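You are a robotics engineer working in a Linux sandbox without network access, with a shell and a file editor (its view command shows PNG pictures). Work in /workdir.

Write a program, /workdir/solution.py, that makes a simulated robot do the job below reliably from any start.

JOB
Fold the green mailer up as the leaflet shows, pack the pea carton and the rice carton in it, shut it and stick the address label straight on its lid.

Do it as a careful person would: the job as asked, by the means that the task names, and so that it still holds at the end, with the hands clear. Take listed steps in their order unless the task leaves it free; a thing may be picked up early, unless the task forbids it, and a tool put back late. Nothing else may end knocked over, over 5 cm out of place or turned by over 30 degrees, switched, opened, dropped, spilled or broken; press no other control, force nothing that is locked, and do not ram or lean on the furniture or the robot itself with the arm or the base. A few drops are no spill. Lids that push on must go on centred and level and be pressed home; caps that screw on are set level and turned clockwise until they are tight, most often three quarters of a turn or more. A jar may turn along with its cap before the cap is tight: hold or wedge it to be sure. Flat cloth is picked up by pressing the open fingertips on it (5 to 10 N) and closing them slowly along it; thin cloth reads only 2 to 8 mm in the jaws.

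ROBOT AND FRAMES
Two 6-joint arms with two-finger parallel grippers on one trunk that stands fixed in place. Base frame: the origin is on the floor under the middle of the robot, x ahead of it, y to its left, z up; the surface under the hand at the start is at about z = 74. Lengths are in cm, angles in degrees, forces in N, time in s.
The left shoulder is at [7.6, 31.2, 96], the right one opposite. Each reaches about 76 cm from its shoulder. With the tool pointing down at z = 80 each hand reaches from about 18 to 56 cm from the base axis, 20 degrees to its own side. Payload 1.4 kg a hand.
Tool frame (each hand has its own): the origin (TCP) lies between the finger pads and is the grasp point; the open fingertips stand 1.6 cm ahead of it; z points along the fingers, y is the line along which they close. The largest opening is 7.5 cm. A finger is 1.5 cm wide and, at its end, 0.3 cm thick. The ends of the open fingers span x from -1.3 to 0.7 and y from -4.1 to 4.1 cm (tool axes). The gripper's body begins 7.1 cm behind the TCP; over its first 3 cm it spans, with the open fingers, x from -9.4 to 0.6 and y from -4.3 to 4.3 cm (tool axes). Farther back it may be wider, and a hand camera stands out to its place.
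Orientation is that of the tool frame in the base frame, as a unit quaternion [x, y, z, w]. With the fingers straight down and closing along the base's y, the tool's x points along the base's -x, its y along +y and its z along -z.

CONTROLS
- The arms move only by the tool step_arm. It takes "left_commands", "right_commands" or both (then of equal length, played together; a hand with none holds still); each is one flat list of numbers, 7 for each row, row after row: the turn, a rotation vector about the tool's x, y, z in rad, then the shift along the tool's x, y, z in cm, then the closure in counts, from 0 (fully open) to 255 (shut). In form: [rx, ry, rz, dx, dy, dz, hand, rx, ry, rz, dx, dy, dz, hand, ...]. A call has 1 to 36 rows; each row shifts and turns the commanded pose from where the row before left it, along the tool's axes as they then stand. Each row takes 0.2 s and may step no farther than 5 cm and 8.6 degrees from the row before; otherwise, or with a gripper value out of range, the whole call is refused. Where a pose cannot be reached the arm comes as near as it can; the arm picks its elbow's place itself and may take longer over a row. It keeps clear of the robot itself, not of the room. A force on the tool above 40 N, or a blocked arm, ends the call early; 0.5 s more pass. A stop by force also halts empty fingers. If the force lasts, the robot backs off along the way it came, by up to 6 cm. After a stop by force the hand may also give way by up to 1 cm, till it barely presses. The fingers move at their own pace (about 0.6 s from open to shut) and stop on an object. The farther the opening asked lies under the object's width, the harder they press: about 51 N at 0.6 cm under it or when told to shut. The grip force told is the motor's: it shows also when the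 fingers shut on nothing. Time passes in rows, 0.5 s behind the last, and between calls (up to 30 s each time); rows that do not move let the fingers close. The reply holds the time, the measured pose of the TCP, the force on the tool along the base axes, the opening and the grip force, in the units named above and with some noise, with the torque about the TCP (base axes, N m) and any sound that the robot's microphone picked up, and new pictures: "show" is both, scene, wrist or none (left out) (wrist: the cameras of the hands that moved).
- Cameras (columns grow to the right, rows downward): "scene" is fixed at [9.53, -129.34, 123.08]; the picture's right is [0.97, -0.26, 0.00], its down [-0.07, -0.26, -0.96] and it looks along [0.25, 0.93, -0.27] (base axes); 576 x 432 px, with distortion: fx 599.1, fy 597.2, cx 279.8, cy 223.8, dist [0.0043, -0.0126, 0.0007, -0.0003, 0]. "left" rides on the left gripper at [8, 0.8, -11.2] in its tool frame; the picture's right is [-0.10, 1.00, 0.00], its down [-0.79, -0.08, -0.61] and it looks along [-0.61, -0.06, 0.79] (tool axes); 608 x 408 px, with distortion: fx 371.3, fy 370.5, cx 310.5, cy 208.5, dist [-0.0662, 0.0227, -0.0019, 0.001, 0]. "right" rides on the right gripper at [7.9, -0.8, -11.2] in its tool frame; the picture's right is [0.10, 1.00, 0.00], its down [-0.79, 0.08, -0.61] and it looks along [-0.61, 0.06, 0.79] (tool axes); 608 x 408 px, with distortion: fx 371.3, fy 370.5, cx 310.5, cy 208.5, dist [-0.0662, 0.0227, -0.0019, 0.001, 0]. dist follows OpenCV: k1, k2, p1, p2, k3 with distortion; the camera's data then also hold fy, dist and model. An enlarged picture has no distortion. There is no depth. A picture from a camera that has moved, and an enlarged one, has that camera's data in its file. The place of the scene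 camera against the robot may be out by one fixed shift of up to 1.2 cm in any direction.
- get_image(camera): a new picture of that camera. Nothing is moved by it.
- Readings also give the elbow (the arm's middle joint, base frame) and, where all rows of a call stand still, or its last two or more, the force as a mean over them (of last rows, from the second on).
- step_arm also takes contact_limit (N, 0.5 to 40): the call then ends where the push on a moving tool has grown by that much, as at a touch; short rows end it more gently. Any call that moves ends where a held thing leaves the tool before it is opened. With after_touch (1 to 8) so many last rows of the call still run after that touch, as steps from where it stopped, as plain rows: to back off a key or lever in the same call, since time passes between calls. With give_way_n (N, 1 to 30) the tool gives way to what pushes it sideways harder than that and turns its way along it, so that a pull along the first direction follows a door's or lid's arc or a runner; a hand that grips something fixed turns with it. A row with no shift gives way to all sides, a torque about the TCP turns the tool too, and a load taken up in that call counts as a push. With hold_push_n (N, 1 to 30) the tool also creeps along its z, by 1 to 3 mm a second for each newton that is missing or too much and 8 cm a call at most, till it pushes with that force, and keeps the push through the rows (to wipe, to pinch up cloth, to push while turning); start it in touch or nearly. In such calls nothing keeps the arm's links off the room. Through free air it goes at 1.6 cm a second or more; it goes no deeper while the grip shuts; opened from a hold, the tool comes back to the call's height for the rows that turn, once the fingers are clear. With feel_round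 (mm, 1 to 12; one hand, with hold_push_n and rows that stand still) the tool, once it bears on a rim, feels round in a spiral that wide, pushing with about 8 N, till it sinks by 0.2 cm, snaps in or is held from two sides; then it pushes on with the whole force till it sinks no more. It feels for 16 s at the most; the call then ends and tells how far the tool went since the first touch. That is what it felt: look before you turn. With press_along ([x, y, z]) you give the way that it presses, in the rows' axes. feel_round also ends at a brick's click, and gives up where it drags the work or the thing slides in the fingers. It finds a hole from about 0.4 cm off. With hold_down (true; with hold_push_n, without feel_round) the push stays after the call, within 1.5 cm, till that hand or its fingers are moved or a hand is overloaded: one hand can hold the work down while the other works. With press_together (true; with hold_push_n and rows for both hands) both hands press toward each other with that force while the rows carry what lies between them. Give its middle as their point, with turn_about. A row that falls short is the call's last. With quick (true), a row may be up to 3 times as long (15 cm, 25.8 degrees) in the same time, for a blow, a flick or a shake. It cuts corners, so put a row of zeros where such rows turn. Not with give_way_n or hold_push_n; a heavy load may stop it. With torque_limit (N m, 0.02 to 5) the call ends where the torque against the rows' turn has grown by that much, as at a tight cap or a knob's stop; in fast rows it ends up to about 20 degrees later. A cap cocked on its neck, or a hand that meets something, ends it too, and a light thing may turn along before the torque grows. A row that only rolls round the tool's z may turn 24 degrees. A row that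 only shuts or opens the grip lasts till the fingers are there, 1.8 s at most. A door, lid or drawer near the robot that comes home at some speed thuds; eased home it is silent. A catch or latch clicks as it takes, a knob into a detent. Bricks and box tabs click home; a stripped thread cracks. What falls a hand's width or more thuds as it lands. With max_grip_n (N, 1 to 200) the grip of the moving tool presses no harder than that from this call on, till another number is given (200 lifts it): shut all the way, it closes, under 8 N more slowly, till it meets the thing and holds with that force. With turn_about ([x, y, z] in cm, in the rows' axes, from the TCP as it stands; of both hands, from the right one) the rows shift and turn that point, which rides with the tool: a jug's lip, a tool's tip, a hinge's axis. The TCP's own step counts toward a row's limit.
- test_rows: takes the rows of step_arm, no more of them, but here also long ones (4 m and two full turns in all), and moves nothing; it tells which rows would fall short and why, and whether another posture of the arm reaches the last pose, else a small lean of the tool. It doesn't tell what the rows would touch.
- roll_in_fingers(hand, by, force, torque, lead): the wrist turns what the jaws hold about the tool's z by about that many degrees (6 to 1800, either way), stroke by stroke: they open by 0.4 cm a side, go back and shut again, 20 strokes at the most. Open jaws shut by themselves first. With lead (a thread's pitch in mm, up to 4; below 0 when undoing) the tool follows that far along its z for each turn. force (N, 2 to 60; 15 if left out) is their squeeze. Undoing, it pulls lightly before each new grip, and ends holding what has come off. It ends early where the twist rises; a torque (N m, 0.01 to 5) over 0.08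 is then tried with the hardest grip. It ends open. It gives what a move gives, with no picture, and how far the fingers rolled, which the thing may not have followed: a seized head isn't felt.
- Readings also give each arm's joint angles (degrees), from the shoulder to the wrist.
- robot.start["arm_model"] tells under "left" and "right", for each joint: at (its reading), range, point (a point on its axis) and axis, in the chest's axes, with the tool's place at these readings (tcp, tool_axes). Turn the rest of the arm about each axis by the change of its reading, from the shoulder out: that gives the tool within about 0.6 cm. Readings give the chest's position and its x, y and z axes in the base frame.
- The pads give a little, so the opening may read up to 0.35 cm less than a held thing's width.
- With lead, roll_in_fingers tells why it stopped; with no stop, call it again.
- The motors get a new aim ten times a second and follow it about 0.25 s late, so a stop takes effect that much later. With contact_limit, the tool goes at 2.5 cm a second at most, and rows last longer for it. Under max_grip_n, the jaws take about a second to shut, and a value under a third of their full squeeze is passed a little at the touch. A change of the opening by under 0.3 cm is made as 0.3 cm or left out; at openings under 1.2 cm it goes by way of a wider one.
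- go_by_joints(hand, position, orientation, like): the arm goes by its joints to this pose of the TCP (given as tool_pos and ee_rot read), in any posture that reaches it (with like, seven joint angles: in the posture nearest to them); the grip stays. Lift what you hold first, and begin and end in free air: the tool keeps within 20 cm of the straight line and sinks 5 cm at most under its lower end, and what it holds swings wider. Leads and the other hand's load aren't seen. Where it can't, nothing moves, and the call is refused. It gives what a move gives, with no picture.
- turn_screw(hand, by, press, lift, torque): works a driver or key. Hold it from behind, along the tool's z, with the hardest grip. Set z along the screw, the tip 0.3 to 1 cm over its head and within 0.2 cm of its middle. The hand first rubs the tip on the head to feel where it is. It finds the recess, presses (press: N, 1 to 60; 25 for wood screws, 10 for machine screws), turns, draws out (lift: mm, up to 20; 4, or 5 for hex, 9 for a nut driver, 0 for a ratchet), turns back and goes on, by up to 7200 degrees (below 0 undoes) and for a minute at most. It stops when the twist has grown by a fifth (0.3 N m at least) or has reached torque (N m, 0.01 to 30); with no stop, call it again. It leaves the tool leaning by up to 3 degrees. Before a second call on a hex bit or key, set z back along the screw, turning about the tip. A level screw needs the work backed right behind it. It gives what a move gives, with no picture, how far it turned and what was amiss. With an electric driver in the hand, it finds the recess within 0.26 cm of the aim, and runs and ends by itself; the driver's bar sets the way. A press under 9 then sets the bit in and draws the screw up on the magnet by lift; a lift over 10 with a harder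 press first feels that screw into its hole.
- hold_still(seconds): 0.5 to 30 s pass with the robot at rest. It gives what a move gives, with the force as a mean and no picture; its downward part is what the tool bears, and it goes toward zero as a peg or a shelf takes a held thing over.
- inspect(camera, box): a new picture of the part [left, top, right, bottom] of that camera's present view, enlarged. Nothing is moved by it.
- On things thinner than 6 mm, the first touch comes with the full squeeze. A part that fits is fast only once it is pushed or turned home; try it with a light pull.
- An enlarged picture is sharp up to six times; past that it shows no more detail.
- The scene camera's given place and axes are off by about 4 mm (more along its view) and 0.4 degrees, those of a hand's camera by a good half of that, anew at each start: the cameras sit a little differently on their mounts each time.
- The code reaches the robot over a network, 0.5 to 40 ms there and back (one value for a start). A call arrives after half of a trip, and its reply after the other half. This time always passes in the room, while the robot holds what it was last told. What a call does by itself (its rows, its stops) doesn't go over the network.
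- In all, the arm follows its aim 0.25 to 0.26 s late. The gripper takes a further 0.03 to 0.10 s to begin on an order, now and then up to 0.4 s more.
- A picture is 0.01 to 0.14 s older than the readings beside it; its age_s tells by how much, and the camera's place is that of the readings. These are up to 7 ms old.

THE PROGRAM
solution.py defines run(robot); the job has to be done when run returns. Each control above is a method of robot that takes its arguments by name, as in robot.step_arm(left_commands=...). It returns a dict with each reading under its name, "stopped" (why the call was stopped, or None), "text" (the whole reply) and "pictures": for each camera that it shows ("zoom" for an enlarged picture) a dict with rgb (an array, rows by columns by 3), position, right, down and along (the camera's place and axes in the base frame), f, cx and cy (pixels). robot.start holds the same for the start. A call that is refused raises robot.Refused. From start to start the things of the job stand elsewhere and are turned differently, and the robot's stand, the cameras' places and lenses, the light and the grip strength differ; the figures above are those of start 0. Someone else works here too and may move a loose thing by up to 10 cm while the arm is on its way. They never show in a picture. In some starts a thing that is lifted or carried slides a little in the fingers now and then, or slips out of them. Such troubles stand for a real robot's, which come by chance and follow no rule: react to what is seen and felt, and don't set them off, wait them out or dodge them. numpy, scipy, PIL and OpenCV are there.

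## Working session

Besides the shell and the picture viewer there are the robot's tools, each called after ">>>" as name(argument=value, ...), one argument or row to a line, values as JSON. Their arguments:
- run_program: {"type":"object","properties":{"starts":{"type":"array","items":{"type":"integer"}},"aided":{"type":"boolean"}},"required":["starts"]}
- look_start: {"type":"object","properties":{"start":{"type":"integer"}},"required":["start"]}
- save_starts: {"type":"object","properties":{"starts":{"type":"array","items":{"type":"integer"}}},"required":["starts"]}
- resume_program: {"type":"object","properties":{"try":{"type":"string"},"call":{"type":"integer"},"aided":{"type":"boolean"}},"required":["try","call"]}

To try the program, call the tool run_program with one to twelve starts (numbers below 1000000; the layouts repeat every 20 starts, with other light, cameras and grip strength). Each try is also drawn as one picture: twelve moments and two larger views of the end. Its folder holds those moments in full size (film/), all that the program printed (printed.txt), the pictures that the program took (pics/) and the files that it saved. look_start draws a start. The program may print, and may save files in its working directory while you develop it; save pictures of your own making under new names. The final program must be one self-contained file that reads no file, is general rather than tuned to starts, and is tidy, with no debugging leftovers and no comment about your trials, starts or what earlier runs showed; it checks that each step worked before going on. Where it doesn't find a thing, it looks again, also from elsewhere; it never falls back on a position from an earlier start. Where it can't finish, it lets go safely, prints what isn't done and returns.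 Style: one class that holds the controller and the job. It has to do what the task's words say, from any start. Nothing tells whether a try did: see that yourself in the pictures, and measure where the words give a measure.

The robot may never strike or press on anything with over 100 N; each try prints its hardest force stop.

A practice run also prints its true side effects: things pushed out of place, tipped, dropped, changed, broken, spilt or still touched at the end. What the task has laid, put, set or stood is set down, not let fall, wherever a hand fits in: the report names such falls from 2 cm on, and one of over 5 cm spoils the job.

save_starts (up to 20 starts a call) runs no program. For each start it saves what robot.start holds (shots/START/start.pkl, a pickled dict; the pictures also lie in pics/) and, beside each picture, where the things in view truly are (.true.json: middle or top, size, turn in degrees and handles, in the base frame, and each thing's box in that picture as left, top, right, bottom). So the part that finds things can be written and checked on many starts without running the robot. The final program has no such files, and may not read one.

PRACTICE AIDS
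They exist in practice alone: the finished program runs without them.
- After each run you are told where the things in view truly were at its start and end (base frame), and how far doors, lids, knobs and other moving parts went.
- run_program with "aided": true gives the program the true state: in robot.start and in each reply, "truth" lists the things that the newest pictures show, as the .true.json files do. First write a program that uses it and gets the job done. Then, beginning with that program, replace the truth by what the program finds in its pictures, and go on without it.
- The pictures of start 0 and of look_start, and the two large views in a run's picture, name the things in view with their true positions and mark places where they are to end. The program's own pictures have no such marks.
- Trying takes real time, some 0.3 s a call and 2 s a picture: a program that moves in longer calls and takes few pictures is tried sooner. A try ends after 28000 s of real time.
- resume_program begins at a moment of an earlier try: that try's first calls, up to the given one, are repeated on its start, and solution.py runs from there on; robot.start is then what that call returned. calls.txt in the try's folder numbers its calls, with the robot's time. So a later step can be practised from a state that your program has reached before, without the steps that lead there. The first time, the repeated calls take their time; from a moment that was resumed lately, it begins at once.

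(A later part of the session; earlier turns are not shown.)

```bash
cd /workdir; cat src/d_fold.py
```

```text
    # ------------------------------------------------------------------ getting ready

    def survey(self):
        """Calibrate arms and cameras on the flat blank, and find the table's edge and the other things."""
        views = [self.view(camera, self.robot.start['pictures'][camera]) for camera in SLOT]
        self.mailer = self.locate(views, self.mailer, 24, 180)
        self.resync()
        seen = 0
        for point, axes in (((-6, -16, 21), lean(0, 0, 0)), ((1, -17, 17), lean(28, 12, -50)),
                            ((-3, -17, 14), lean(8, 20, -10)), ((-2, -16, 15), lean(22, 0, 50)),
                            ((1, -19, 13), lean(0, 22, 95)), ((-7, -19, 21), lean(0, 0, 90))):
            self.set_frame(dict(x=np.clip(self.mailer['x'], 38, 44), y=np.clip(self.mailer['y'], -8, 8), yaw=0))
            self.both([via(point, axes, 7.5), via(point, axes, 7.5, rows=2)])
            views = [self.view(camera) for camera in SLOT]
            seen += self.see_mailer(views, {}, learn=True) or self.see_mailer(views, {}, 24, 180, learn=True)
        if seen < 3:
            raise RuntimeError('the blank is not to be seen')
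        self.edge = self.find_table_edge([self.view(hand) for hand in HANDS])
        for kind in ('pea', 'rice', 'label'):
            self.find(kind)

    def work_place(self):
        """Where the blank has to lie: in reach, between the two boards, with room for a finger in front."""
        pea, rice, label = (self.found[kind] for kind in ('pea', 'rice', 'label'))

        def half_width(yaw):
            return (BOARD[0] * abs(sind(yaw)) + BOARD[1] * abs(cosd(yaw))) / 2

        row = np.degrees(np.arctan2(pea['y'] - rice['y'], pea['x'] - rice['x']))
        left = (pea['y'] + rice['y']) / 2 - half_width(row) - 24
        right = label['y'] + 10.15 * sind(label['yaw']) + half_width(label['yaw']) + 24
        y = np.clip(0, right, left) if right < left else (right + left) / 2
        return max(38.5, self.edge + (14.7 if self.edge < 28.6 else 9)), y

    def drag(self, x, y, push=13.0):
        """Press on both ends of the blank and slide it to (x, y), square to the robot."""
        start, yaw = vec(self.mailer['x'], self.mailer['y'], TABLE), self.mailer['yaw']
        end_yaw = yaw - np.clip(1.08 * yaw, -65, 65)
        self.set_frame(dict(x=0, y=0, yaw=0))
        begin, shift, axes = {}, {}, {}
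        for hand, side in zip(HANDS, (1, -1)):
            spot = vec(side * np.clip(yaw / 6, -3.5, 3.5), side * 18.3, 0.3)
            begin[hand] = start + rz(yaw) @ spot
            shift[hand] = vec(x, y, TABLE) + rz(end_yaw) @ spot - begin[hand]
            tilt = vec(3 - np.clip(3 * (29 - begin[hand][0]), 0, 18), 4)
            for point in (begin[hand], begin[hand] + shift[hand]):
                way = (self.local(hand, point) - self.local(hand, self.chain[hand]['points'][0]))[:2]
                tilt += way / np.linalg.norm(way) * np.clip(2.2 * (np.linalg.norm(way) - 47), 0, 45) / 2
            axes[hand] = lean(*tilt, 90)

        def at(hand, point, up=0.0, rows=1, force=(0, 0, 0)):
            return via(self.local(hand, point) + (0, 0, up), axes[hand], rows=rows,
                       force=self.local(hand, self.origin + force))

        def tips():
            return {hand: vec(*self.local(hand, self.origin + self.tip(hand))[:2], TABLE + 0.3) for hand in HANDS}

        down = vec(0, 0, -push)
        self.move(**{hand: [at(hand, begin[hand], 15), at(hand, begin[hand], 2)] for hand in HANDS})
        self.move(**{hand: [at(hand, begin[hand], rows=3), at(hand, begin[hand], rows=4, force=down)]
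                     for hand in HANDS})
        goal = {hand: tip + shift[hand] for hand, tip in tips().items()}
        friction = dict.fromkeys(HANDS, 0.5)
        for _ in range(45):
            now = tips()
            middle, span, wanted = sum(now.values()) / 2, now['left'] - now['right'], goal['left'] - goal['right']
            angle = np.arctan2(np.cross(span, wanted)[2], span @ wanted)
            way = {hand: sum(goal.values()) / 2 - middle + angle * np.cross((0, 0, 1), now[hand] - middle)
                   for hand in HANDS}
            length = {hand: np.linalg.norm(way[hand]) + 1e-6 for hand in HANDS}
            far = max(length.values())
            if far < 0.9:
                break
            part = min(1, 2 / far)
            self.move(**{hand: [at(hand, now[hand] + part * way[hand], rows=3, force=down + friction[hand] * push
                                   * way[hand] / max(length[hand], far / 2))] for hand in HANDS})
            for hand, tip in tips().items():
                missing = 0.6 * part * length[hand] + 0.2 - (tip - now[hand]) @ way[hand] / length[hand]
                friction[hand] = np.clip(friction[hand] + 0.06 * missing, 0.3, 0.9)
        self.move(**{hand: [at(hand, tip, rows=3, force=down), at(hand, tip, rows=2), at(hand, tip, 4, rows=2),
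                            at(hand, tip, 14)] for hand, tip in tips().items()})
        self.mailer.update(x=x, y=y, yaw=end_yaw)

    def place_blank(self, attempt):
        x, y = self.work_place()
        self.loose = {}

        def placed(slack):
            return (abs(self.mailer['x'] - x) < slack and abs(self.mailer['y'] - y) < 1.5 * slack
                    and abs(self.mailer['yaw']) < 3 * slack)

        self.look()
        if not placed(1.1):
            self.drag(x, y)
            self.look()
        return placed(1.2 + 0.3 * attempt)

    # ------------------------------------------------------------------ front and back wall

    def lift_front_edge(self, arc):
        """With the back wall held down, push on the blank's front edge and lift it by friction."""
        def push(angle, force, lift):
            return force * vec(cosd(angle), 0.25, -sind(angle)) + lift * vec(sind(angle), 0, cosd(angle))

        for forward, inward, force in ((3, 0, 6), (3, -4, 7), (0, 0, 8), (4, 4, 7), (6, -2, 6), (-2, -7, 8)):
            def raised(angle, rows):
                return via(arc(angle), lean(forward - 0.5 * angle, inward, 90), 7, 1, rows, push(angle, force, 2))

            axes = lean(forward, inward, 90)
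            self.move([via(arc(0) + (-1.55, 0, 1.2), axes, 7, 1), via(arc(0) - (1.15, 0, 0), axes, 7, 1, 3, (0, 0, -3)),
                       via(arc(0), axes, 7, 1, 4, (force + 2, 0.25 * force, -3)),
                       via(arc(0), axes, 7, 1, 2, (force, 0.25 * force, -1))])
            start = self.tip()[0]
            holds = start < -10.2
            for angles, rows, limit in (((4, 9, 14), 4, 1.6), ((21, 27, 33), 3, 4.2)):
                if holds:
                    self.move([raised(angle, rows) for angle in angles])
                    holds = self.tip()[0] - start < limit
            if holds:
                self.move([via(arc(22), lean(-7, inward, 90), 7, 1, 2, push(20, 3, 0)),
                           via(arc(13), lean(0, inward, 90), 7, 1, 2), via(arc(12, 19.5), lean(10, inward, 90), 7, 1, 2)])
                return True
            self.move([via(self.tip() + (0, 0, 1), axes, 7, 1), via(arc(0) + (-1.55, 0, 4), axes, 7, 1)])
            self.glance()
        return False

    def raise_front(self, attempt):
        """Tip the base up about the back crease, pinch the front wall and fold it as the base comes down."""
        self.use('right' if self.mailer['y'] > 1 else 'left')
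        self.loose = {'back': (0, 50), 'front': (0, 90)}
        if self.mailer.get('front', 0) > 40:
            return True
        overhangs = self.mailer['x'] - self.edge < 11.5
        # The blank is drawn back while its lid rises, so that the flap clears whatever stands behind it.
        pull = np.clip(self.mailer['x'] - self.edge - 14.7, 0, 4.5)

        def arc(angle, radius=17.6, v=-5.7):
            return vec(6.15 - radius * cosd(angle), v, radius * sind(angle))

        def scoop(angle, depth, width=6.0, rows=2):
            point = arc(angle, v=-6.5) + depth * vec(cosd(angle + 8), 0, -sind(angle + 8)) - (0.1, 0, 0.1)
            return via(point, lean(np.interp(angle, (10, 35, 76), (25, 34, 6)), 45, 90), width, 1, rows,
                       (2 * sind(angle), 0, 2 * cosd(angle)))

        def wall(base, angle, push, width=0.0, rows=2, back=0.0):
            axes = lean(90 - angle, 45, 90)
            point = arc(base, 12.3, -6.5) + vec(-2.7 * cosd(angle), 0, 0.15 + 2.7 * sind(angle)) - back * axes[:, 2]
            point[0] -= pull * np.interp(base, (0, 28, 47, 48), (0, 1, 1, 0))
            return via(point, axes, width, rows=rows, force=(0, 0, -push))

        holding = lean(2 + 2 * max(0, self.mailer['x'] - 41), 32, 70)
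        self.move([via((-13, -10.5, 12), lean(3, 0, 90), 7, 1), via((-13, -5.7, 2.5), lean(3, 0, 90), 7, 1)],
                  [via((10.3, -12.5, 14), holding), via((10.3, -4.5, 7), holding)])
        self.press(self.other, (10.3, -4.5, 0.3), holding, 17, 5)
        if not overhangs and self.mailer.get('back', 0) < 20 and not self.lift_front_edge(arc):
            self.retreat()
            return False
        z, axes = -0.9 if overhangs else 0.9, lean(25, 45, 90)
        self.move([via((-12.7, -7.5, 7), lean(15, 30, 90), 6, 1), via((-12.7, -6.5, z), axes, 6, 1),
                   via((-10.2, -6.5, z), axes, 6, 1, 3)]
                  + [scoop(*step) for step in ((15, 1.8), (25, 2.2), (36, 2.6), (48, 2.7), (62, 2.7))])
        self.move([scoop(62, 2.7, 0, 5), scoop(62, 2.7, 0), scoop(76, 2.7, 0, 4)])
        if self.width() > 0.1:
            self.wait(8)
            self.move([wall(60, 72, 0), wall(48, 60, 0)])
            self.move(other=self.rise(self.other, 7) + [ASIDE])
            self.move([wall(*step) for step in ((46, 60, 1), (38, 60, 3), (28, 65, 4), (17, 70, 4), (7, 75, 4),
                                                (0, 80, 5), (0, 90, 5), (0, 100, 4), (0, 112, 4), (0, 100, 3), (0, 80, 1))]
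                      + [wall(0, 75, 1, 4, 4), wall(0, 75, 0, 4, back=8)])
            self.mailer.update(front=62, back=36)
        else:
            self.retreat()
        self.look()
        return self.mailer['front'] > 40

    def feel_height(self, hand, point, axes):
        """Touch the base at a point; give how much higher than the card the fingertip then reads."""
        self.press(hand, point, axes, 9)
        return self.tip(hand)[2] - point[2]

    def flatten(self, hand, sign, v, angle, top, axes, height, beside=lambda angle: {}):
        """Push the front (sign -1) or back (+1) wall over the base, from angle until it is folded by top."""
        force, before = 5.0, angle - 12
        for _ in range(20):
            point = vec(sign * (6.15 + 4.3 * cosd(angle) + 0.3 * sind(angle)), v,
                        0.15 + 4.3 * sind(angle) - 0.25 * cosd(angle) + height)
            way = np.interp(angle, (90, 130, 145), (85, 125, 162))
            self.move(**{hand: [via(point, axes, rows=3, force=force * vec(-sign * sind(way), 0, cosd(way)))]},
                      **beside(angle))
            u, _, z = self.tip(hand) * (-sign, 1, 1) + (6.15, 0, -height - 0.15)
            reached = 180 - np.degrees(np.arctan2(z, u) - np.arcsin(0.36 / max(np.hypot(z, u), 0.4)))
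            if reached > top - 1:
                break
            force = min(force + np.clip(0.3 * (before + 7 - reached), 0, 1.5), 20)
            angle, before = min(reached + 11, top), reached

    def fold_front(self, attempt):
        """Fold the front wall far past upright, so that it springs back to upright."""
        def axes(angle):
            return lean(np.interp(angle, (35, 70, 140), (16, 22, 15)), 36, 90)

        def push(angle, force, radius=4.3):
            point = vec(-6.15 - radius * cosd(angle) - 0.4 * sind(angle), -3.5,
                        0.15 + radius * sind(angle) - 0.2 * cosd(angle) + height * np.clip((angle - 90) / 40, 0, 1))
            return via(point, axes(angle), rows=2, force=force * vec(sind(angle), 0, cosd(angle)))

        ears = [hand + ' front ear' for hand in HANDS]
        self.loose = {'front': (40, 120), 'back': (0, 50), **dict.fromkeys(ears, (-60, 0))}
        holding = lean(4, 36, 80)
        self.move([via((-2.2, -8, 11), axes(150))], [via((3, -12.5, 14), holding)])
        self.press(self.other, (3, -4.5, 0.3), holding, 15)
        height = self.feel_height(self.work, vec(-2.2, -3.5, 0.3), axes(150))
        self.move([via((-2.2, -3.5, 1), axes(150), rows=2), via((-3, -3.5, 8), axes(120)), push(60, 0, 9),
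                   push(35, 0, 7), push(40, 0)])
        self.move([push(60, 0.5), push(75, 2), push(90, 3.5)],
                  [via((3, -4.5, 0.3), holding, force=(-back, 0, -15)) for back in (1, 2, 3)])
        self.flatten(self.work, -1, -3.5, 102, 158 + 3 * attempt, axes(150), height)
        self.wait(10)
        self.move([push(140, 4), push(120, 2), push(100, 0.5), push(80, 0), push(80, 0, 10)])
        self.move(other=self.rise(self.other))
        self.look(front=90, **dict.fromkeys(ears, -35))
        return self.mailer['front'] > 80

    def fold_back(self, attempt):
        """Pinch a lid wing, swing the lid forward with it and fold the back wall far past upright."""
        self.use('left')
        self.loose = {'back': (20, 110), 'front': (60, 110), 'left back ear': (-60, 0), 'right back ear': (-60, 0),
                      'left wing': (0, 30)}
        start = min(self.mailer['back'] + 2, 88)
        radius, outward = 12.5, 0.0

        def wing(angle, width=0.0, ahead=0.0, down=0.0, out=0.0, over=0.0, rows=2):
            along, normal = vec(cosd(angle), 0, sind(angle)), vec(-sind(angle), 0, cosd(angle))
            bent = turn(along, -np.interp(angle, (40, 60, 85, 110, 148), (42, 25, 3, 0, -12)))
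            point = vec(6.15, outward - 9.3 - out, 0.15) + radius * along + bent @ vec(0, -1.3, 0) + over * normal
            return via(point, bent @ lean(angle - 90, 70, 90), width, rows=rows, force=ahead * normal - down * along)

        holding, pressing = lean(14, 28, 80), lean(5, 28, 90)
        self.move([wing(start, 7.5, out=9, over=9), wing(start, 7.5, out=6, over=-0.8)], [via((-0.5, -8, 14), holding)])
        height = self.feel_height(self.other, vec(2.4, -5, 0.3), pressing)
        self.move(other=[via((2.4, -5, 0.3), pressing, rows=2), via((2.4, -5, 2), pressing)])
        self.press(self.other, (-0.5, -4, 0.3), holding, 12, 3)
        self.move([wing(start, 7.5, over=-0.8, rows=4), wing(start + 3, rows=5), wing(start + 3, rows=3)])
        if self.width() > 0.1:
            self.move([wing(angle, 0, np.interp(angle, (42, 65), (0, 2.3)), 2, rows=3)
                       for angle in (50, 60, 70, 80, 88) if angle > start + 3] + [wing(88, 0, 2.3, 7)])
            radius, outward = self.tip()[2] - 0.15, self.tip()[1] + 10.6
            self.move([wing(88, 0, 2.3, 8)])
            self.move(other=self.rise(self.other, 6) + [via((-3.5, -20, 13), holding), via((-3.5, -28, 18), holding)])
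            self.move([wing(angle, 0, 2.6, np.interp(angle, (90, 120, 147), (8, 7, 4)), rows=2 + (angle > 120))
                       for angle in (100, 110, 120, 128, 135, 142)])
            self.move(other=[via(point, pressing) for point in ((2.5, -14, 15), (2.5, -5, 8), (2.8, -5, 4.2))])
            self.flatten(self.other, 1, -5, 145, 156 + 3 * attempt, pressing, height,
                         lambda angle: {self.work: [wing(max(angle, 142), 0, 2, 3, rows=3)]})
            self.wait(10)
            self.move([wing(142, 0, 2.7, 4, rows=3)], [via((2.8, -5, 3.5), pressing, rows=3)]
                      + [via(point, pressing) for point in ((2.5, -5, 8), (2.5, -16, 15), (-2, -26, 18))])
            self.move([wing(angle, 0, force, 3, rows=4) for angle, force in ((135, 1.8), (120, 1.2), (105, 0.6), (92, 0))]
                      + [wing(92, 6, rows=4), wing(92, 6, out=8)])
            self.mailer.update({'back': 90, 'left back ear': -30, 'right back ear': -30})
        else:
            self.retreat()
        self.look()
        return self.mailer['back'] > 80

    # ------------------------------------------------------------------ ears and side walls

    def hold_base(self, force, work):
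        """The other hand holds the base down while the working hand starts on its way."""
        holding = lean(14, 28, 80)
        self.move(work, [via((-2.5, -17, 15), holding), via((-0.5, -8, 14), holding)])
        self.press(self.other, (-0.5, -4.2, 0.3), holding, force)

    def fold_ears(self, hand, attempt):
        """Sweep both ears of one side far in, so that they spring back to square."""
        self.use(hand)
        ears, top = [hand + ' front ear', hand + ' back ear'], 150 + 4 * attempt
        self.loose = {**dict.fromkeys(ears, (-40, 110)), 'back': (70, 100), 'front': (60, 100)}

        def axes(sign, angle):
            if sign > 0:
                return lean(*[np.interp(angle, (35, 70, 100, 140), values)
                              for values in ((0, 20, 36, 40), (48, 48, 36, 32), (0, -20, -52, -72))])
            return lean(*[np.interp(angle, (0, 70, 120, 150), values)
                          for values in ((12, 24, 12, -4), (18, 30, 32, 30), (-76, -70, -76, -78))])

        def ear(sign, angle, z=1.6, force=1.2, radius=None):
            radius = radius or np.interp(angle, (0, 120), (3.2, 4.5))
            point = (sign * (6.4 - radius * sind(angle) + 0.9 * cosd(angle)),
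                     -10 - radius * cosd(angle) - 0.9 * sind(angle), z)
            return via(point, axes(sign, angle), rows=2, force=force * vec(-sign * cosd(angle), sind(angle), 0))

        self.hold_base(13, [via((-3, -19, 14), lean(14, 35, 40)), via((6, -24, 12), axes(1, 0))])
        self.move([via((12.3, -20, 4), axes(1, 0)), via((12.3, -12.7, 1.6), axes(1, 0))]
                  + [ear(1, angle) for angle in np.linspace(0, top, 8)])
        self.wait(8)
        self.move([ear(1, 120, force=0), ear(1, 95, force=0), ear(1, 70, 3, 0), ear(1, 60, 8, 0, 8)]
                  + [via(point, axes(-1, 0)) for point in ((-9, -19, 9), (-12.3, -13, 7), (-12.3, -12.7, 1.6))]
                  + [ear(-1, angle) for angle in np.linspace(0, top, 8)])
        self.wait(8)
        self.move([ear(-1, 120, force=0), ear(-1, 100, 2.5, 0), ear(-1, 80, 5, 0, 4), ear(-1, 70, 10, 0, 7)])
        self.move(self.rise(self.work), self.rise(self.other))
        self.look(**dict.fromkeys(ears, 85))
        return all(self.mailer[name] > 45 for name in ears)

    def raise_side(self):
        """Lift a side's edge by friction, pinch its inner wall and pull the outer wall up with it."""
        def along(angle):
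            return vec(0, -cosd(angle), sind(angle))

        def normal(angle):
            return vec(0, sind(angle), cosd(angle))

        def at(outer, inner, radius):
            return vec(-1, -10.3, 0.15) + 5.5 * along(outer) + radius * along(outer + inner)

        def pinch(outer, inner, width=0.0, radius=2.9, rows=2, finger=0, force=0.0):
            return via(at(outer, inner, radius), rx(90 - outer - inner) @ lean(31), width, finger, rows,
                       force * normal(outer))

        for inward, forward, force in ((8, 15, 7), (4, 10, 7), (11, 14, 8), (1, 6, 8), (7, 19, 9), (-2, 10, 9)):
            def axes(angle):
                return rx(inward - 0.14 * angle) @ lean(np.interp(angle, (0, 70), (forward, 31)))

            def lifted(angle, rows):
                return via(at(min(angle / 4, 5), angle, 5.7) - (0, 0, 0.15), axes(angle), 5, -1, rows,
                           3 * normal(angle) - force * along(angle))

            self.move([via((-1, -22.9, 1.5), axes(0), 5, -1), via((-1, -22.6, 0), axes(0), 5, -1, 3, (0, 0, -3)),
                       via((-1, -21.5, 0), axes(0), 5, -1, 4, (0, force + 1, -3)),
                       via((-1, -21.5, 0), axes(0), 5, -1, 2, (0, force, -1))])
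            start = self.tip()[1]
            self.move([lifted(angle, 3) for angle in (8, 18, 30)])
            if self.tip()[1] - start > 1.9:
                self.move([via(self.tip() + (0, 0, 1), axes(20), 5, -1), via((-1, -23, 6), axes(0), 5, -1)])
                self.glance()
                continue
            self.move([lifted(angle, 2) for angle in (45, 60, 75, 82)]
                      + [via(at(0, 70, 5.9), axes(70), 5, -1, 2, -2 * along(70)),
                         via(at(0, 45, 7.2), rx(5) @ lean(28), 5, -1, 2), via(at(0, 20, 6.5), rx(25) @ lean(25), 5, -1),
                         via(at(0, 20, 3.4), rx(30) @ lean(28), 5, -1, 3)])
            self.move([pinch(0, 58, rows=5, finger=-1), pinch(0, 60, rows=3)])
            if self.width() > 0.1:
                self.move([pinch(*step, force=2) for step in ((12, 58), (25, 52), (45, 42), (65, 30), (86, 15))])
                self.wait(2)
                self.move([pinch(70, 15), pinch(58, 20, 4, rows=4), pinch(58, 20, 4, 8)])
                return True
            self.move([pinch(0, 60, 5, 8)])
            self.glance()
        return False

    def square_walls(self):
        """Nudge the front and the back wall in until they stand upright."""
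        pushing, pinching = lean(25, 15, 90), lean(-2, 62, 90)
        self.move([via(point, pushing) for point in ((-6, -16, 13), (-9, -7, 9), (-8.7, -5, 3.2))]
                  + [via((-6.8, -5, 3.2), pushing, rows=3), via((-6.5, -5, 3.2), pushing, rows=4, force=(4.5, 0, -0.5)),
                     via((-6.5, -5, 3.2), pushing, rows=3, force=(4.5, 0, -0.5)),
                     via((-8.7, -5, 3.2), pushing, rows=3), via((-9, -8, 9), pushing),
                     via((-2, -19, 14), lean(10, 45, 90), 6), via((6.3, -16, 14), pinching, 6),
                     via((6.3, -10.4, 12.3), pinching, 6)]
                  + [via((5.3, -10.4, 12.3), pinching, 0.9, rows=rows, force=(-1.5, 0, 0)) for rows in (5, 4)]
                  + [via((5.8, -10.4, 12.3), pinching, 5, rows=3), via((5.8, -17, 15), pinching, 5),
                     via((0, -22, 15), lean(8, 25, 40), 5)])

    def roll_side(self):
        """One finger stands the outer wall up, the other rolls the inner wall over and down into its slots."""
        def inner(v, z, inward, width, force=0.0):
            return via((-1, v, z), rx(inward) @ lean(30), width, 1, 2, (0, force, 0))

        def outer(angle, inward, width, radius, force, down=0.0, rows=2):
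            normal = vec(0, sind(angle), cosd(angle))
            point = vec(-1, -10.3, 0) + radius * vec(0, -cosd(angle), sind(angle)) - 0.3 * normal
            return via(point, rx(inward) @ lean(30), width, -1, rows, force * normal - (0, 0, down))

        def astride(z, width=0.0, down=0.0):
            return via((-1, -10, z), lean(30), width, rows=4, force=(0, 0, -down))

        self.move([inner(-19.5, 12, 25, 2), inner(-19.3, 7.2, 35, 2), inner(-14.5, 7.2, 48, 4, 1),
                   inner(-11.5, 7.2, 52, 6, 2), outer(42, 52, 6, 3.7, 3), outer(62, 52, 5.8, 3.5, 4),
                   outer(76, 50, 5.5, 3.2, 5), outer(88, 46, 5.3, 2.8, 5, 2)]
                  + [outer(88, *step, 4, 6, 3) for step in ((34, 5.2, 2.4), (20, 4.8, 2.3), (8, 4.2, 2.3), (0, 3.2, 2))])
        if self.tip()[2] > 3.7:
            self.move([via((-1, -10.45, 9), lean(30), 4, -1, 4)])
            return False
        self.heard = ''
        self.move([via((-1, -10.45, 1.3), lean(30), 2.9, -1, 4, (0, 1, -3)),
                   via((-1, -10.45, 1.3), lean(30), 2.9, -1, 2, (0, 1, -2)), astride(1.3), astride(1.3)])
        self.move([astride(1.3), astride(0.4, down=12), astride(0.4, down=12)], grip=5)
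        self.move([astride(0.8), astride(0.8, 2.5), astride(9, 2.5)], grip=200)
        return 'click' in self.heard

    def fold_side(self, hand, attempt):
        self.use(hand)
        wall, top, inner = (hand + name for name in (' wall', ' top', ' inner'))
        self.loose = {wall: (0, 90), top: (0, 90), inner: (0, 100)}

        def locked():
            return self.mailer.get(wall, 0) > 78 and self.mailer[top] + self.mailer[inner] > 150

        if locked():
            return True
        self.hold_base(16, [via((-1, -23, 15), rx(2) @ lean(8), 5, -1)])
        latched = False
        if self.mailer.get(wall, 0) > 25 or self.raise_side():
            if self.mailer.get(self.other + ' inner', 0) < 80:
                self.square_walls()
            latched = self.roll_side()
            self.mailer.update({wall: 90, top: 83, inner: 96} if latched else {wall: 45, top: 50, inner: 30})
        self.move(self.rise(self.work), self.rise(self.other))
        if latched:
            self.mailer.update({'front': 90, 'back': 90, hand + ' front ear': 90, hand + ' back ear': 90})
        self.look()
        return locked() or latched and self.mailer[wall] > 78
```

```bash
cd /workdir; cat src/e_pack.py src/z_run.py; cat tools/devtail.py; cat tools/mk2.sh
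```

```text
    # ------------------------------------------------------------------ packing

    def carton_grip(self, carton):
        """Set the frame under a carton, facing the way that the left hand takes it best; give the hand's axes."""
        choices = []
        for yaw in (carton['yaw'], carton['yaw'] + 180):
            self.set_frame(dict(carton, yaw=yaw), carton['z'] - CARTON[2] / 2)
            for roll in (0, 4, -4, 8, -8, 12, -12, 16, -16):
                axes = rx(roll) @ lean(30)
                misses = [self.shortfall('left', via(point, axes, tip=0)) for point in ((-1, 0, 2), (-2, 0, 10))]
                outward = max(0, carton['y'] - 12 * sind(yaw) - 52)
                choices.append((30 * misses[0][0] + 8 * misses[1][0] + abs(roll) + 2 * abs(misses[0][1][5]) + outward,
                                yaw, roll))
        _, yaw, roll = min(choices)
        self.set_frame(dict(carton, yaw=yaw), carton['z'] - CARTON[2] / 2)
        return rx(roll) @ lean(30)

    def pick_carton(self, kind):
        """Take a carton across its width and lift it; give its state as it lay, or None."""
        carton = self.find(kind)
        axes = self.carton_grip(carton)
        self.move([via((-3, 0, 15), axes, 7.5, tip=0), via((-1.5, 0, 7), axes, 7.5, rows=4, tip=0)])
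        seen = self.see_thing([self.view('left')], kind, carton)
        if not seen or np.hypot(seen['x'] - carton['x'], seen['y'] - carton['y']) > 2.5:
            self.move([via((-3, 0, 15), axes, 7.5, tip=0)])
            return None
        heading = np.degrees(np.arctan2(self.axes[1, 0], self.axes[0, 0]))
        self.set_frame(dict(seen, yaw=heading + (seen['yaw'] - heading + 90) % 180 - 90), seen['z'] - CARTON[2] / 2)
        self.move([via((-1, 0, 5.5), axes, 7.5, tip=0), via((-1, 0, 2), axes, 7.5, rows=4, tip=0)])
        self.move([via((-1, 0, 2), axes, rows=6, tip=0)], grip=25)
        if abs(self.width() - CARTON[1]) > 0.6:
            self.move([via((-1, 0, 2), axes, 7.5, rows=4, tip=0), via((-3, 0, 15), axes, 7.5, tip=0)], grip=200)
            return None
        self.carrying = kind
        self.move([via((-1, 0, 5), axes, rows=3, tip=0), via((-2, 0, 10.5), axes, tip=0)])
        return seen

    def carton_in_hand(self, kind):
        """How far along the fingers' plane the carried carton lies from where it was taken: shift and pitch."""
        middle = self.origin + self.axes @ MIRROR @ (self.tip() + (1, 0, -0.6))
        guess = dict(x=middle[0], y=middle[1], z=middle[2] - TABLE, yaw=self.mailer['yaw'])
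        state, doubt, agreeing = self.fit([self.view(camera) for camera in SLOT], kind, guess,
                                          dict(x=1, y=0.4, z=0.8, yaw=3, pitch=10, roll=5))
        if agreeing < 25 or doubt['pitch'] > 3 or doubt['x'] > 0.4:
            return np.zeros(3), 0.0
        shift = self.axes.T @ (vec(state['x'], state['y'], TABLE + state['z']) - middle)
        return np.clip(shift, -2, 2) * (1, 0, 1), np.clip(state['pitch'], -15, 15)

    def is_packed(self, kind):
        """Whether the carton's top shows inside the mailer."""
        patch = np.array([[(u, v, 3.1) for u in np.arange(-3, 3.1)] for v in np.arange(-8, 8.1, 0.5)])
        for hand in HANDS:
            view = self.view(hand)
            coloured = self.sample(self.colours(view, kind)[1], self.project(view, patch @ self.axes.T + self.origin))
            if (coloured > 0).sum() > 30:
                return True
        return False

    def pack(self, kind, v, attempt):
        self.use('left')
        self.loose = {}
        if attempt and self.is_packed(kind):
            return True
        self.move([via((-3, -26, 19), lean(10, 0, 30), 7.5)], [ASIDE])
        if self.pick_carton(kind):
            self.set_frame(self.mailer)
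            self.move([via((-2.5, -16, 11.5), lean(30), force=(0, 0, 1), tip=0),
                       via((-1.2, v, 10.5), lean(30), rows=3, force=(0, 0, 1), tip=0)])
            if abs(self.width() - CARTON[1]) < 0.6:
                shift, pitch = self.carton_in_hand(kind)
                axes, offset = lean(30 + pitch), ry(-pitch) @ (vec(-1, 0, 0.6) - shift)

                def over(u, z, width=0.0, rows=3, force=0.0):
                    return via(vec(u, v, z) + offset, axes, width, rows=rows, force=(0, 0, force), tip=0)

                self.move([over(0, 7.7, force=1), over(0, 2.6, rows=5, force=1), over(0.4, 1.7, force=-2),
                           over(0.4, 1.7, rows=2, force=-2)])
                self.carrying = None
                self.move([over(0.4, 1.8, 6.5, 4), over(-0.5, 8.5, 6.5)], grip=200)
        self.carrying = None
        self.move(self.rise(self.work, 17, width=7.5), grip=200)
        self.look()
        return self.is_packed(kind)

    # ------------------------------------------------------------------ shutting

    @staticmethod
    def on_lid(opening, along, ahead, v):
        """A point so far along the lid and so far before its inside, with the lid open by an angle."""
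        return vec(6.15 - along * cosd(opening) - ahead * sind(opening), v,
                   5.5 + along * sind(opening) - ahead * cosd(opening))

    def crease_wings(self, attempt):
        """Pinch both wings of the upright lid and turn them forward."""
        def wing(angle, width=0.0, back=0.0, rows=2, down=0.0):
            axes = rz(-angle) @ lean(0, 48, 90)
            point = self.on_lid(90, 7, 2 * sind(angle), -9.3 - 2 * cosd(angle)) - back * axes[:, 2]
            return via(point, axes, width, rows=rows, force=(0, 0, -down))

        wings = [hand + ' wing' for hand in HANDS]
        self.loose = dict.fromkeys(wings, (0, 80))
        start = max(0.0, min(self.mailer.get(name, 0) for name in wings))
        self.both([wing(start, 5, 9), wing(start, 5, 4), wing(start, 5, rows=3), wing(start, rows=4), wing(start)])
        self.both([wing(angle, down=2) for angle in np.linspace(start, 70, 5)[1:]])
        for first, second in (HANDS, HANDS[::-1]):
            self.move(**{first: [wing(85, down=2), wing(102, down=2), wing(102, down=2, rows=10), wing(85), wing(68)],
                         second: [wing(68, down=2)]})
        self.both([wing(60), wing(60, 4, rows=3), wing(60, 4, 6)])
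        self.look(**dict.fromkeys(wings, 54))
        return all(self.mailer[name] > 30 for name in wings)

    def hold_carton(self, work):
        """The other hand holds the packed box down by a carton while the working hand starts on its way."""
        holding = lean(18, 24, 80)
        self.move(work, [via((-5, -15, 16), holding), via((-3, -6.2, 13), holding)])
        self.press(self.other, (-2, -3.4, 3.1), holding, 14, 5)

    def fold_wing(self, hand, attempt):
        """Squeeze a wing nearly flat against the lid, so that it springs back to square."""
        self.use(hand)
        self.loose = {hand + ' wing': (40, 110)}

        def wing(angle, gap, force=0.0, radius=(2.6, 2.0, 3.0)[attempt % 3], out=0.0, rows=3):
            ahead = radius * sind(angle) - 0.15 * cosd(angle)
            point = self.on_lid(90, 7.2, ahead, -9.3 - radius * cosd(angle) - 0.15 * sind(angle) - out)
            return via(point, lean(0, 60, 90), ahead + 0.15 + gap, 1, rows, (0, force * sind(angle), 0))

        self.hold_carton([via((0, -24, 17), lean(5, 45, 90), 4)])
        self.move([wing(48, 1.3, out=8, rows=2), wing(48, 1.6, out=1.7, rows=2), wing(55, 1.6, rows=2),
                   wing(75, 1.5, 3.5), wing(95, 1.3, 6.5), wing(115, 0.8, 7), wing(135, 0.3, 7, 2.9),
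                   wing(150, 0, 6, 3.2), wing(160, 0, 6, 3.2)], grip=20)
        squeezed = 0.7 < self.width() < 2.4
        self.wait(2)
        self.move([wing(140, 0.3, 3, 3.2), wing(115, 0.7, 2, 3.2), wing(95, 1.9, 0, 3.2),
                   wing(90, 1.9, 0, 3.2, 2.5, 2), wing(90, 1.9, 0, 3.2, 6, 2)], grip=200)
        self.move(other=self.rise(self.other))
        self.look(**{hand + ' wing': 90 if squeezed else 55})
        return squeezed

    def crease_flap(self, attempt):
        """Pinch the tuck flap from the side and fold it forward, leaning the lid back meanwhile."""
        self.use('right' if self.mailer['y'] < -4 else 'left')
        self.loose = {'flap': (0, 80), 'lid': (-20, 20)}

        def flap(angle, opening=90.0, width=0.0, out=0.0, rows=2, inward=0.0, back=0.0):
            point = self.on_lid(opening, 12 + 2.8 * cosd(angle), 2.8 * sind(angle), -6.2 - out)
            force = inward * vec(cosd(opening), 0, -sind(opening)) + back * vec(sind(opening), 0, cosd(opening))
            return via(point, ry(opening - angle - 90) @ lean(0, 50, 90), width, rows=rows, force=force)

        start = max(0.0, self.mailer.get('flap', 0))
        self.hold_carton([via((2, -22, 21), lean(0, 45, 90), 5)])
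        self.move([flap(start, width=5, out=10), flap(start, width=5, out=4), flap(start, width=5, rows=3),
                   flap(start, rows=4), flap(start)])
        pinched = self.width() > 0.1
        if pinched:
            self.move([flap(start + part * (108 - start), 90 + 30 * part, inward=2, back=5 * min(1, 0.3 + 2 * part))
                       for part in np.linspace(0.15, 1, 6)])
            self.wait(3)
            self.move([flap(88, 108, back=1.5), flap(68, 94), flap(54, 86)])
            start = 54
        self.move([flap(start, 88, 3, rows=4), flap(start, 88, 3, 6)])
        self.move(other=self.rise(self.other))
        self.look(flap=start)
        return pinched

    def shut_lid(self, attempt):
        """Astride the lid's ridge, bend the flap under and carry the lid down; the other hand presses it home."""
        def ridge(opening, angle, forward, width, inward=0.0, down=0.0, above=0.0):
            point = self.on_lid(opening, 12 + 3.3 * cosd(angle) + 0.15 * sind(angle) + above,
                                3.3 * sind(angle) - 0.15 * cosd(angle), -2)
            force = inward * vec(cosd(opening), 0, -sind(opening)) - down * vec(sind(opening), 0, cosd(opening))
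            return via(point, lean(forward, 36, 90), width, 1, 3, force)

        self.loose = {'lid': (0, 90), 'flap': (40, 100)}
        if self.mailer.get('lid', 0) > 85:
            return True
        self.move([via((0, -14, 25), lean(5, 40, 90), 4), ridge(90, 55, 0, 4, above=3.5), ridge(90, 55, 0, 4),
                   ridge(90, 75, 0, 4, 3), ridge(87, 90, 0, 4, 5)], [ASIDE])
        self.move([ridge(*step) for step in (
            (78, 96, 0, 4, 5.5, 1.5), (66, 102, 0, 3.9, 5.5, 2.3), (56, 110, 2, 3.7, 5, 2.3), (46, 118, 11, 3.45, 4, 2.3),
            (36, 120, 20, 3.45, 3, 2.3), (26, 120, 30, 3.45, 2.5, 2.3), (19, 120, 35, 3.45, 2, 2.3),
            (14, 118, 36, 3.5, 2, 2.5))])
        pressing = lean(5, 36, 90)
        self.move(other=[via((-2, -13, 14), pressing), via((-2.5, -6.3, 10), pressing),
                         via((-2.5, -6.3, 7.6), pressing, rows=4, force=(0, 0, -2))])
        self.move(self.rise(self.work, 12, 3.5, 4.2) + [ASIDE])
        self.move(other=[via((-2.8, -6.3, LID_TOP), pressing, rows=rows, force=(0, 0, -15)) for rows in (6, 4)])
        self.move(other=self.rise(self.other))
        self.look(lid=90, flap=90)
        return self.mailer['lid'] > 85

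    # ------------------------------------------------------------------ label

    def peel_label(self):
        """Pinch the label's loose end and twist it off the feeder; give where its origin lies in the tool."""
        label = self.find('label')
        self.set_frame(label, label['z'])
        forward = next((angle for angle in (45, 40, 35, 30) if all(
            self.shortfall('right', via(point, lean(angle, 27, -90)))[0] < 0.6
            for point in ((-3.5, 0, -2), (-2.5, 0, 5)))), 25)
        axes, back = lean(forward, 27, -90), vec(-sind(forward), 0, cosd(forward))
        low = -1.4 * cosd(forward) / sind(forward)
        width = min((1.4 - low) / sind(forward), 7.5)
        self.move([via((-6, 0, 10), axes, width, -1), via((-5.5, 0, 2), axes, width, -1, 4)])
        seen = self.see_thing([self.view('right')], 'label', label)
        if not seen or np.hypot(seen['x'] - label['x'], seen['y'] - label['y']) > 2:
            self.move([via((-6, 0, 10), axes, width, -1)])
            return None
        self.set_frame(seen, seen['z'])
        self.move([via((-5, 0, low), axes, width, -1, 2), via((-1.95, 0, low), axes, width, -1, 3),
                   via((-1.75, 0, 1), axes, width - 1, -1, 4), via(1.4 * back, axes, 0.6, rows=5),
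                   via(1.2 * back, axes, 0.6, rows=2, force=-back)])
        point = self.tip()
        self.move([via(point, axes, 0.6, rows=2), via(point, axes, rows=6)])
        point, (tcp, tool) = self.tip(), self.pose('right')
        for twist in (-19, 19, -26, 26):
            self.move([via(point, axes @ rz(twist), rows=5), via(point, axes, rows=4),
                       via(point + (0, 0, 1.8), axes, rows=4)])
            if self.tip()[2] - point[2] > 1.2:
                self.move([via(point + (-1, 0, 7), axes)])
                return tool.T @ (self.origin - tcp)
            self.move([via(point, axes, rows=3)])
        self.move([via(point, axes, 2, rows=4), via(point + 5 * back, axes, 2, rows=3), via((-6, 0, 10), axes, 2)])
        return None

    def label_in_hand(self, origin):
        """The state of the carried label, or None if it isn't there."""
        views, (tcp, tool) = [self.view(camera) for camera in SLOT], self.pose('right')
        x, y, z = tcp + tool @ origin - (0, 0, TABLE)
        state = max((dict(x=x, y=y, z=z, yaw=self.mailer['yaw'], pitch=pitch) for pitch in range(-20, 61, 10)),
                    key=lambda tried: self.cover(views, 'label', tried) @ (1, -0.3))
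        state = self.fit(views, 'label', state, dict(x=0.8, y=0.8, z=0.6, yaw=8, pitch=12, roll=6, bend=10))[0]
        coloured, missing = self.cover(views, 'label', state)
        return state if coloured > 40 and missing < coloured else None

    def stick_label(self, attempt):
        """Lay the label on the lid, far edge first, and press it on with the other hand."""
        self.use('right')
        self.loose = {'lid': (60, 90)}
        self.move([via((-3, -26, 19), lean(10, 0, 20), 7.5)], [ASIDE])
        origin = self.peel_label()
        self.set_frame(self.mailer)
        if origin is None:
            return False
        axes, hinge = lean(38, 27, -90), vec(-1.4, -2, LID_TOP)
        self.move([via(hinge + (-1, -10, 10), axes), via(hinge + (0, 0, 8), axes, rows=4)])
        label = self.label_in_hand(origin)
        if label is None:
            self.move([ASIDE])
            return False
        straighten = rx(-np.clip(label['roll'], -8, 8)) @ rz(self.mailer['yaw'] - label['yaw'])
        grip = straighten @ (self.tip() - self.local('right', vec(label['x'], label['y'], TABLE + label['z'])))
        axes = straighten @ axes

        def laid(angle, above=0.0, force=0.0):
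            point = hinge + grip + vec(6.15 * (1 - cosd(angle)), 0, 6.15 * sind(angle) + above)
            return via(point, axes, rows=3, force=(0, 0, -force))

        pitch = max(label['pitch'], 0)
        self.move([laid(pitch, 1.5)] + [laid(angle, 0.1) for angle in np.linspace(pitch, 0, 4)] + [laid(0, force=1)])
        pressing = lean(0, 42, 90)
        self.move(other=[via((3, -10, 15), pressing)])
        self.press(self.other, (2.6, 0, LID_TOP), pressing, 10, 5)
        point = self.tip()
        self.move([via(point, axes, 1, rows=4), via(point + 4.5 * vec(-sind(38), 0, cosd(38)), axes, 1, rows=5),
                   via((-9, -10, 15), axes, 1), via((-6, -24, 18), lean(15, 16, -10), 7.5), ASIDE])
        self.move(other=self.rise(self.other, 8))
        pressing = lean(8, 25, 90)
        for u, v in ((3.9, -1.8), (3.9, 5.8), (0.3, 2), (-3.2, 5.4), (-3.2, 2), (-3.2, -1.4)):
            self.move(other=[via((u, v, LID_TOP + 2), pressing), via((u, v, LID_TOP), pressing, rows=2),
                             via((u, v, LID_TOP), pressing, rows=4, force=(0, 0, -9)),
                             via((u, v, LID_TOP), pressing, rows=2, force=(0, 0, -9)),
                             via((u, v, LID_TOP), pressing, rows=2), via((u, v, LID_TOP + 2), pressing)])
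        self.move(other=self.rise(self.other))
        self.look()
        x, y, _ = self.origin + self.axes @ hinge
        stuck = self.see_thing([self.view(hand) for hand in HANDS], 'label',
                               dict(x=x, y=y, z=LID_TOP, yaw=self.mailer['yaw']))
        if not stuck or abs(stuck['yaw'] - self.mailer['yaw']) > 10:
            print('The label may not lie straight on the lid.')
        return True

    # ------------------------------------------------------------------ the job

    def steps(self):
        """What isn't done if the step fails, the step with its arguments, and how often it is tried."""
        return [('the blank does not lie ready', self.place_blank, (), 5),
                ('the front wall is not raised', self.raise_front, (), 3),
                ('the front wall does not stand', self.fold_front, (), 3),
                ('the back wall does not stand', self.fold_back, (), 3),
                ('the right ears are not folded in', self.fold_ears, ('right',), 3),
                ('the left ears are not folded in', self.fold_ears, ('left',), 3),
                ('the right side is not locked', self.fold_side, ('right',), 4),
                ('the left side is not locked', self.fold_side, ('left',), 4),
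                ('the pea carton is not packed', self.pack, ('pea', 3.9), 5),
                ('the rice carton is not packed', self.pack, ('rice', -3.9), 5),
                ('the lid wings are not creased', self.crease_wings, (), 3),
                ('the right lid wing is not folded', self.fold_wing, ('right',), 3),
                ('the left lid wing is not folded', self.fold_wing, ('left',), 3),
                ('the tuck flap is not folded', self.crease_flap, (), 3),
                ('the lid is not shut', self.shut_lid, (), 3),
                ('the label is not stuck on', self.stick_label, (), 4)]

    def succeeds(self, step, arguments, attempt):
        """Try a step once; after a stop, get clear and see where the mailer is."""
        try:
            return step(*arguments, attempt)
        except (RuntimeError, self.robot.Refused):
            self.retreat()
            self.look()
            return False

    def run(self):
        undone = 'the things of the job are not found'
        try:
            self.survey()
            for undone, step, arguments, tries in self.steps():
                if not any(self.succeeds(step, arguments, attempt) for attempt in range(tries)):
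                    raise RuntimeError('the step failed each time')
        except (RuntimeError, self.robot.Refused) as reason:
            self.retreat()
            print(f'Not finished: {undone} ({reason}); the steps after that are not done.')


def run(robot):
    MailerJob(robot).run()
import pickle, time, traceback
np.set_printoptions(precision=2, suppress=True, linewidth=200)
SHORT = {'front wall': 'front', 'back wall': 'back', 'tuck flap': 'flap', 'outer wall': 'wall', 'wall top': 'top', 'inner wall': 'inner', 'lid wing': 'wing'}
def abbr(n): return {'front': 'fw', 'back': 'bw', 'lid': 'lid', 'flap': 'tf'}.get(n) or ''.join(w[0] for w in n.replace('wing', 'G').split())
class Spy:
    def __init__(s, robot): s.r = robot; s.start = robot.start; s.Refused = robot.Refused; s.n = 0; s.T = {}; s.fresh = set(); s.take(robot.start); s.pic = None
    def take(s, r):
        for t in r.get('truth') or []: s.T[t['name']] = t; s.fresh.add(t['name'])
    def __getattr__(s, name):
        def call(**k):
            r = getattr(s.r, name)(**k); s.n += 1
            if name in ('get_image', 'inspect'): s.take(r); s.pic = list(r['pictures'].values())[0]
            else: s.fresh = set()
            return r
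        return call
class Dev(MailerJob):
    SNAP = set()
    def __init__(s, robot):
        s.snaps = []; s.logf = open('log.txt', 'w'); s.nrec = 0; s.depth = 0; s.stepname = 'survey'; s.last_views = []; s.t0 = time.time(); s.rec = open('rec.pkl', 'wb')
        spy = Spy(robot); pickle.dump({k: v for k, v in robot.start.items() if k != 'truth'}, open('start.pkl', 'wb'))
        if 'left_tool_pos' not in robot.start or 'pictures' not in robot.start or 'scene' not in robot.start['pictures']:
            r = spy.hold_still(seconds=0.5); p = spy.get_image(camera='scene'); spy.start = dict(robot.start, **{k: v for k, v in r.items() if k not in ('pictures', 'arm_model')}); spy.start['pictures'] = p['pictures']
        super().__init__(spy)
    def log(s, *a): print(f'[{s.robot.n}]', *a, file=s.logf, flush=True)
    def truth(s):
        T = s.robot.T; o = {}
        if 'green mailer' not in T: return None
        m = T['green mailer']; o = dict(x=m['centre'][0], y=m['centre'][1], yaw=(m['yaw'] + 270) % 360 - 180, tilt=m.get('tilt', 0))
        for n, t in T.items():
            if 'now' in t and n.startswith('green mailer '):
                k = n[13:]
                for a, b in SHORT.items(): k = k.replace(a, b)
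                o[k] = t['now']; o[k + '?'] = n not in s.robot.fresh
        return o
    def angles(s):
        t = s.truth()
        return ' '.join(f"{abbr(k)}={t[k]:.0f}{'?' * t[k + '?']}" for k in PANELS if k in t and abs(t[k]) > 2.5) + f" | {t['x']} {t['y']} {t['yaw']:.0f}" if t else ''
    def view(s, camera, picture=None):
        v = super().view(camera, picture); p = picture or s.robot.pic; v['rgb'] = p['rgb']
        v['rec'] = dict(camera=camera, pic={k: x for k, x in p.items() if k != 'rgb'}, jpg=cv2.imencode('.jpg', p['rgb'][..., ::-1], [1, 96])[1], reading={k: x for k, x in s.reading.items() if k.startswith(('left_', 'right_'))}, force={h: s.aim[h]['force'] for h in HANDS})
        return v
    def record(s, what, views, **k):
        pickle.dump(dict(what=what, step=s.stepname, n=s.robot.n, views=[v['rec'] for v in views], T=dict(s.robot.T), truth=s.truth(), cal=s.calibration, cov=s.covariance, gain=dict(s.gain), **k), s.rec); s.rec.flush()
    def see_mailer(s, views, angles, *a, **k):
        before = dict(s.mailer); s.record('mailer', views, angles=angles, a=a, k=k, before=before); ok = super().see_mailer(views, angles, *a, **k); t = s.truth(); m = s.mailer
        e = f"err {m['x'] - t['x']:.2f} {m['y'] - t['y']:.2f} {m['yaw'] - t['yaw']:.1f}" if t else f"at {m['x']:.1f} {m['y']:.1f} {m['yaw']:.1f}"
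        s.log('LOOK', ok, e, ' '.join(f"{abbr(n)}={m.get(n, 0):.0f}" for n in [*angles, 'base']), '|| true', s.angles())
        if not k.get('learn'): s.shot(views[-1]['rgb'], s.stepname)
        return ok
    def see_thing(s, views, kind, guess, *a):
        r = super().see_thing(views, kind, guess, *a); s.record('thing', views, kind=kind, guess=guess, a=a); s.thing(kind, r); return r
    def thing(s, kind, r):
        t = s.robot.T.get({'label': 'address label'}.get(kind, kind + ' carton'))
        if r and t:
            c = vec(r['x'], r['y'], TABLE + r['z']) + (kind == 'label') * (rz(r['yaw']) @ ry(r.get('pitch', 0)) @ vec(1.55, 0, 0))
            s.log('THING', kind, 'err', c - t['centre'], round((r['yaw'] - t['yaw'] - 90 * (kind == 'label') + 90) % 180 - 90, 1), 'true', t['centre'], t['yaw'], t.get('tilt'), {k: round(r[k], 1) for k in ('pitch', 'roll', 'bend') if k in r})
        else: s.log('THING', kind, r and {k: round(float(x), 1) for k, x in r.items()}, t and t['centre'])
    def fit(s, views, kind, state, free, learn=False):
        r = super().fit(views, kind, state, free, learn)
        if 'pitch' in free: s.record('held', views, kind=kind, guess=state, free=free); s.thing(kind, r[0]); s.log('  doubt', {k: round(x, 2) for k, x in r[1].items()}, r[2]); s.shot(views[0 if kind == 'label' else 1]['rgb'], 'held')
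        return r
    def find_table_edge(s, views): x = super().find_table_edge(views); s.record('edge', views); s.log('EDGE', x); return x
    def move(s, work=(), other=(), **k):
        try: super().move(work, other, **k)
        finally:
            hs = [h for h in HANDS if k.get(h) or (work and h == s.work) or (other and h == s.other)]; fr = traceback.extract_stack(limit=3); tag = fr[-2].name if fr[-2].name not in ('both', 'press') else fr[-3].name + '.' + fr[-2].name
            def one(h):
                want = s.local(h, s.aim[h]['place'] + s.aim[h]['axes'] @ s.aim[h]['offset']); F = s.local(h, s.origin + s.reading[h + '_wrist_force'])
                return f"{h[0].upper()}{np.round(s.tip(h), 1)} d{np.round(s.tip(h) - want, 1)} F{np.round(F).astype(int)} w{s.width(h):.2f} a{np.degrees(np.linalg.norm(rotvec(s.pose(h)[1] @ s.aim[h]['axes'].T))):.0f}"
            extra = [l[:110] for l in s.reading['text'].split('\n') if any(w in l for w in ('reach', 'short', 'heard', 'stopped', 'thud'))]
            s.log(' ', tag, *[one(h) for h in hs], *extra)
            if tag in s.SNAP: s.snap(tag)
    def snap(s, tag, size=20, camera='scene'):
        if camera == 'scene': s.zoom(s.origin + s.axes @ vec(0, 0, 5), size)
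        else: s.robot.get_image(camera=camera)
        s.shot(s.robot.pic['rgb'], tag); s.log('SNAP', tag, s.angles())
    def shot(s, im, tag):
        im = cv2.resize(im, (384, 280), interpolation=cv2.INTER_AREA); im = (255 * (im / 255.) ** 0.75).astype('u1'); cv2.putText(im, f'{s.robot.n} {tag}', (5, 18), 0, 0.6, (255, 255, 0), 2)
        s.snaps.append(im); k = (len(s.snaps) - 1) // 20; ims = s.snaps[20 * k:]; ims = ims + [im * 0] * (-len(ims) % 5)
        cv2.imwrite(f'sheet{k}.jpg', np.vstack([np.hstack(ims[i:i + 5]) for i in range(0, len(ims), 5)])[..., ::-1])
    def state(s): return dict(calibration=s.calibration.round(3).tolist(), spread=s.covariance.round(5).tolist(), gain={k: v.round(3).tolist() for k, v in s.gain.items()}, mailer={k: round(float(v), 2) for k, v in s.mailer.items()}, found={n: {k: round(float(v), 2) for k, v in f.items()} for n, f in s.found.items()}, edge=s.edge, work=s.work)
    def restore(s, d):
        s.calibration = vec(*d['calibration']); s.covariance = np.array(d['spread']) + 1e-4 * np.eye(len(SPREAD)); s.gain = {k: vec(*v) for k, v in d['gain'].items()}; s.mailer = d['mailer']; s.found = d['found']; s.edge = d['edge']; s.use(d['work']); s.set_frame(s.mailer)
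        for h in HANDS: s.restart(h)
        s.resync()
    def succeeds(s, step, arguments, attempt):
        s.stepname = step.__name__ + ''.join(' ' + str(a)[0] for a in arguments[:1]); k = [(b, c) for a, b, c, d in MailerJob.steps(s)].index((step, arguments))
        if attempt == 0 and k == 0: s.log('CAL', s.calibration, '\n sd', np.sqrt(np.diag(s.covariance)))
        pickle.dump(dict(n=s.robot.n, k=k, attempt=attempt, state=s.state()), open(f'state{k}_{attempt}.pkl', 'wb')); s.log('STEP', k, s.stepname, attempt, 't', s.reading['clock'], 'real', round(time.time() - s.t0))
        try: ok = step(*arguments, attempt)
        except (RuntimeError, s.robot.Refused) as e:
            s.log('RAISED', str(e)[:200]); s.snap('raised'); ok = False; s.retreat(); s.look()
        s.log('DONE' if ok else 'FAILED', s.stepname, s.angles())
        if not ok: print('FAILED', s.stepname, attempt, s.robot.n)
        return ok
    FIRST, LAST, TRIES = 0, 99, 9
    def steps(s): return [(a, b, c, min(d, s.TRIES + 2 * (b == s.place_blank))) for a, b, c, d in super().steps()[s.FIRST:s.LAST + 1]]
#!/bin/bash
# mk2.sh final | mk2.sh dev "<statements on j>" | mk2.sh exp file
cd /workdir
if [ $1 = final ]; then cat src/[a-e]_*.py src/z_run.py > solution.py
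elif [ $1 = exp ]; then (cat src/[a-e]_*.py tools/devtail.py $2) > solution.py; else
(cat src/[a-e]_*.py tools/devtail.py; echo "def run(robot):"; echo "    j = Dev(robot)"; echo "    ${2:-pass}"; echo "    j.run(); j.log('END', j.reading['clock'])") > solution.py; fi
python3 -m pyflakes solution.py 2>/dev/null || python3 -c "import ast;ast.parse(open('solution.py').read())"
```

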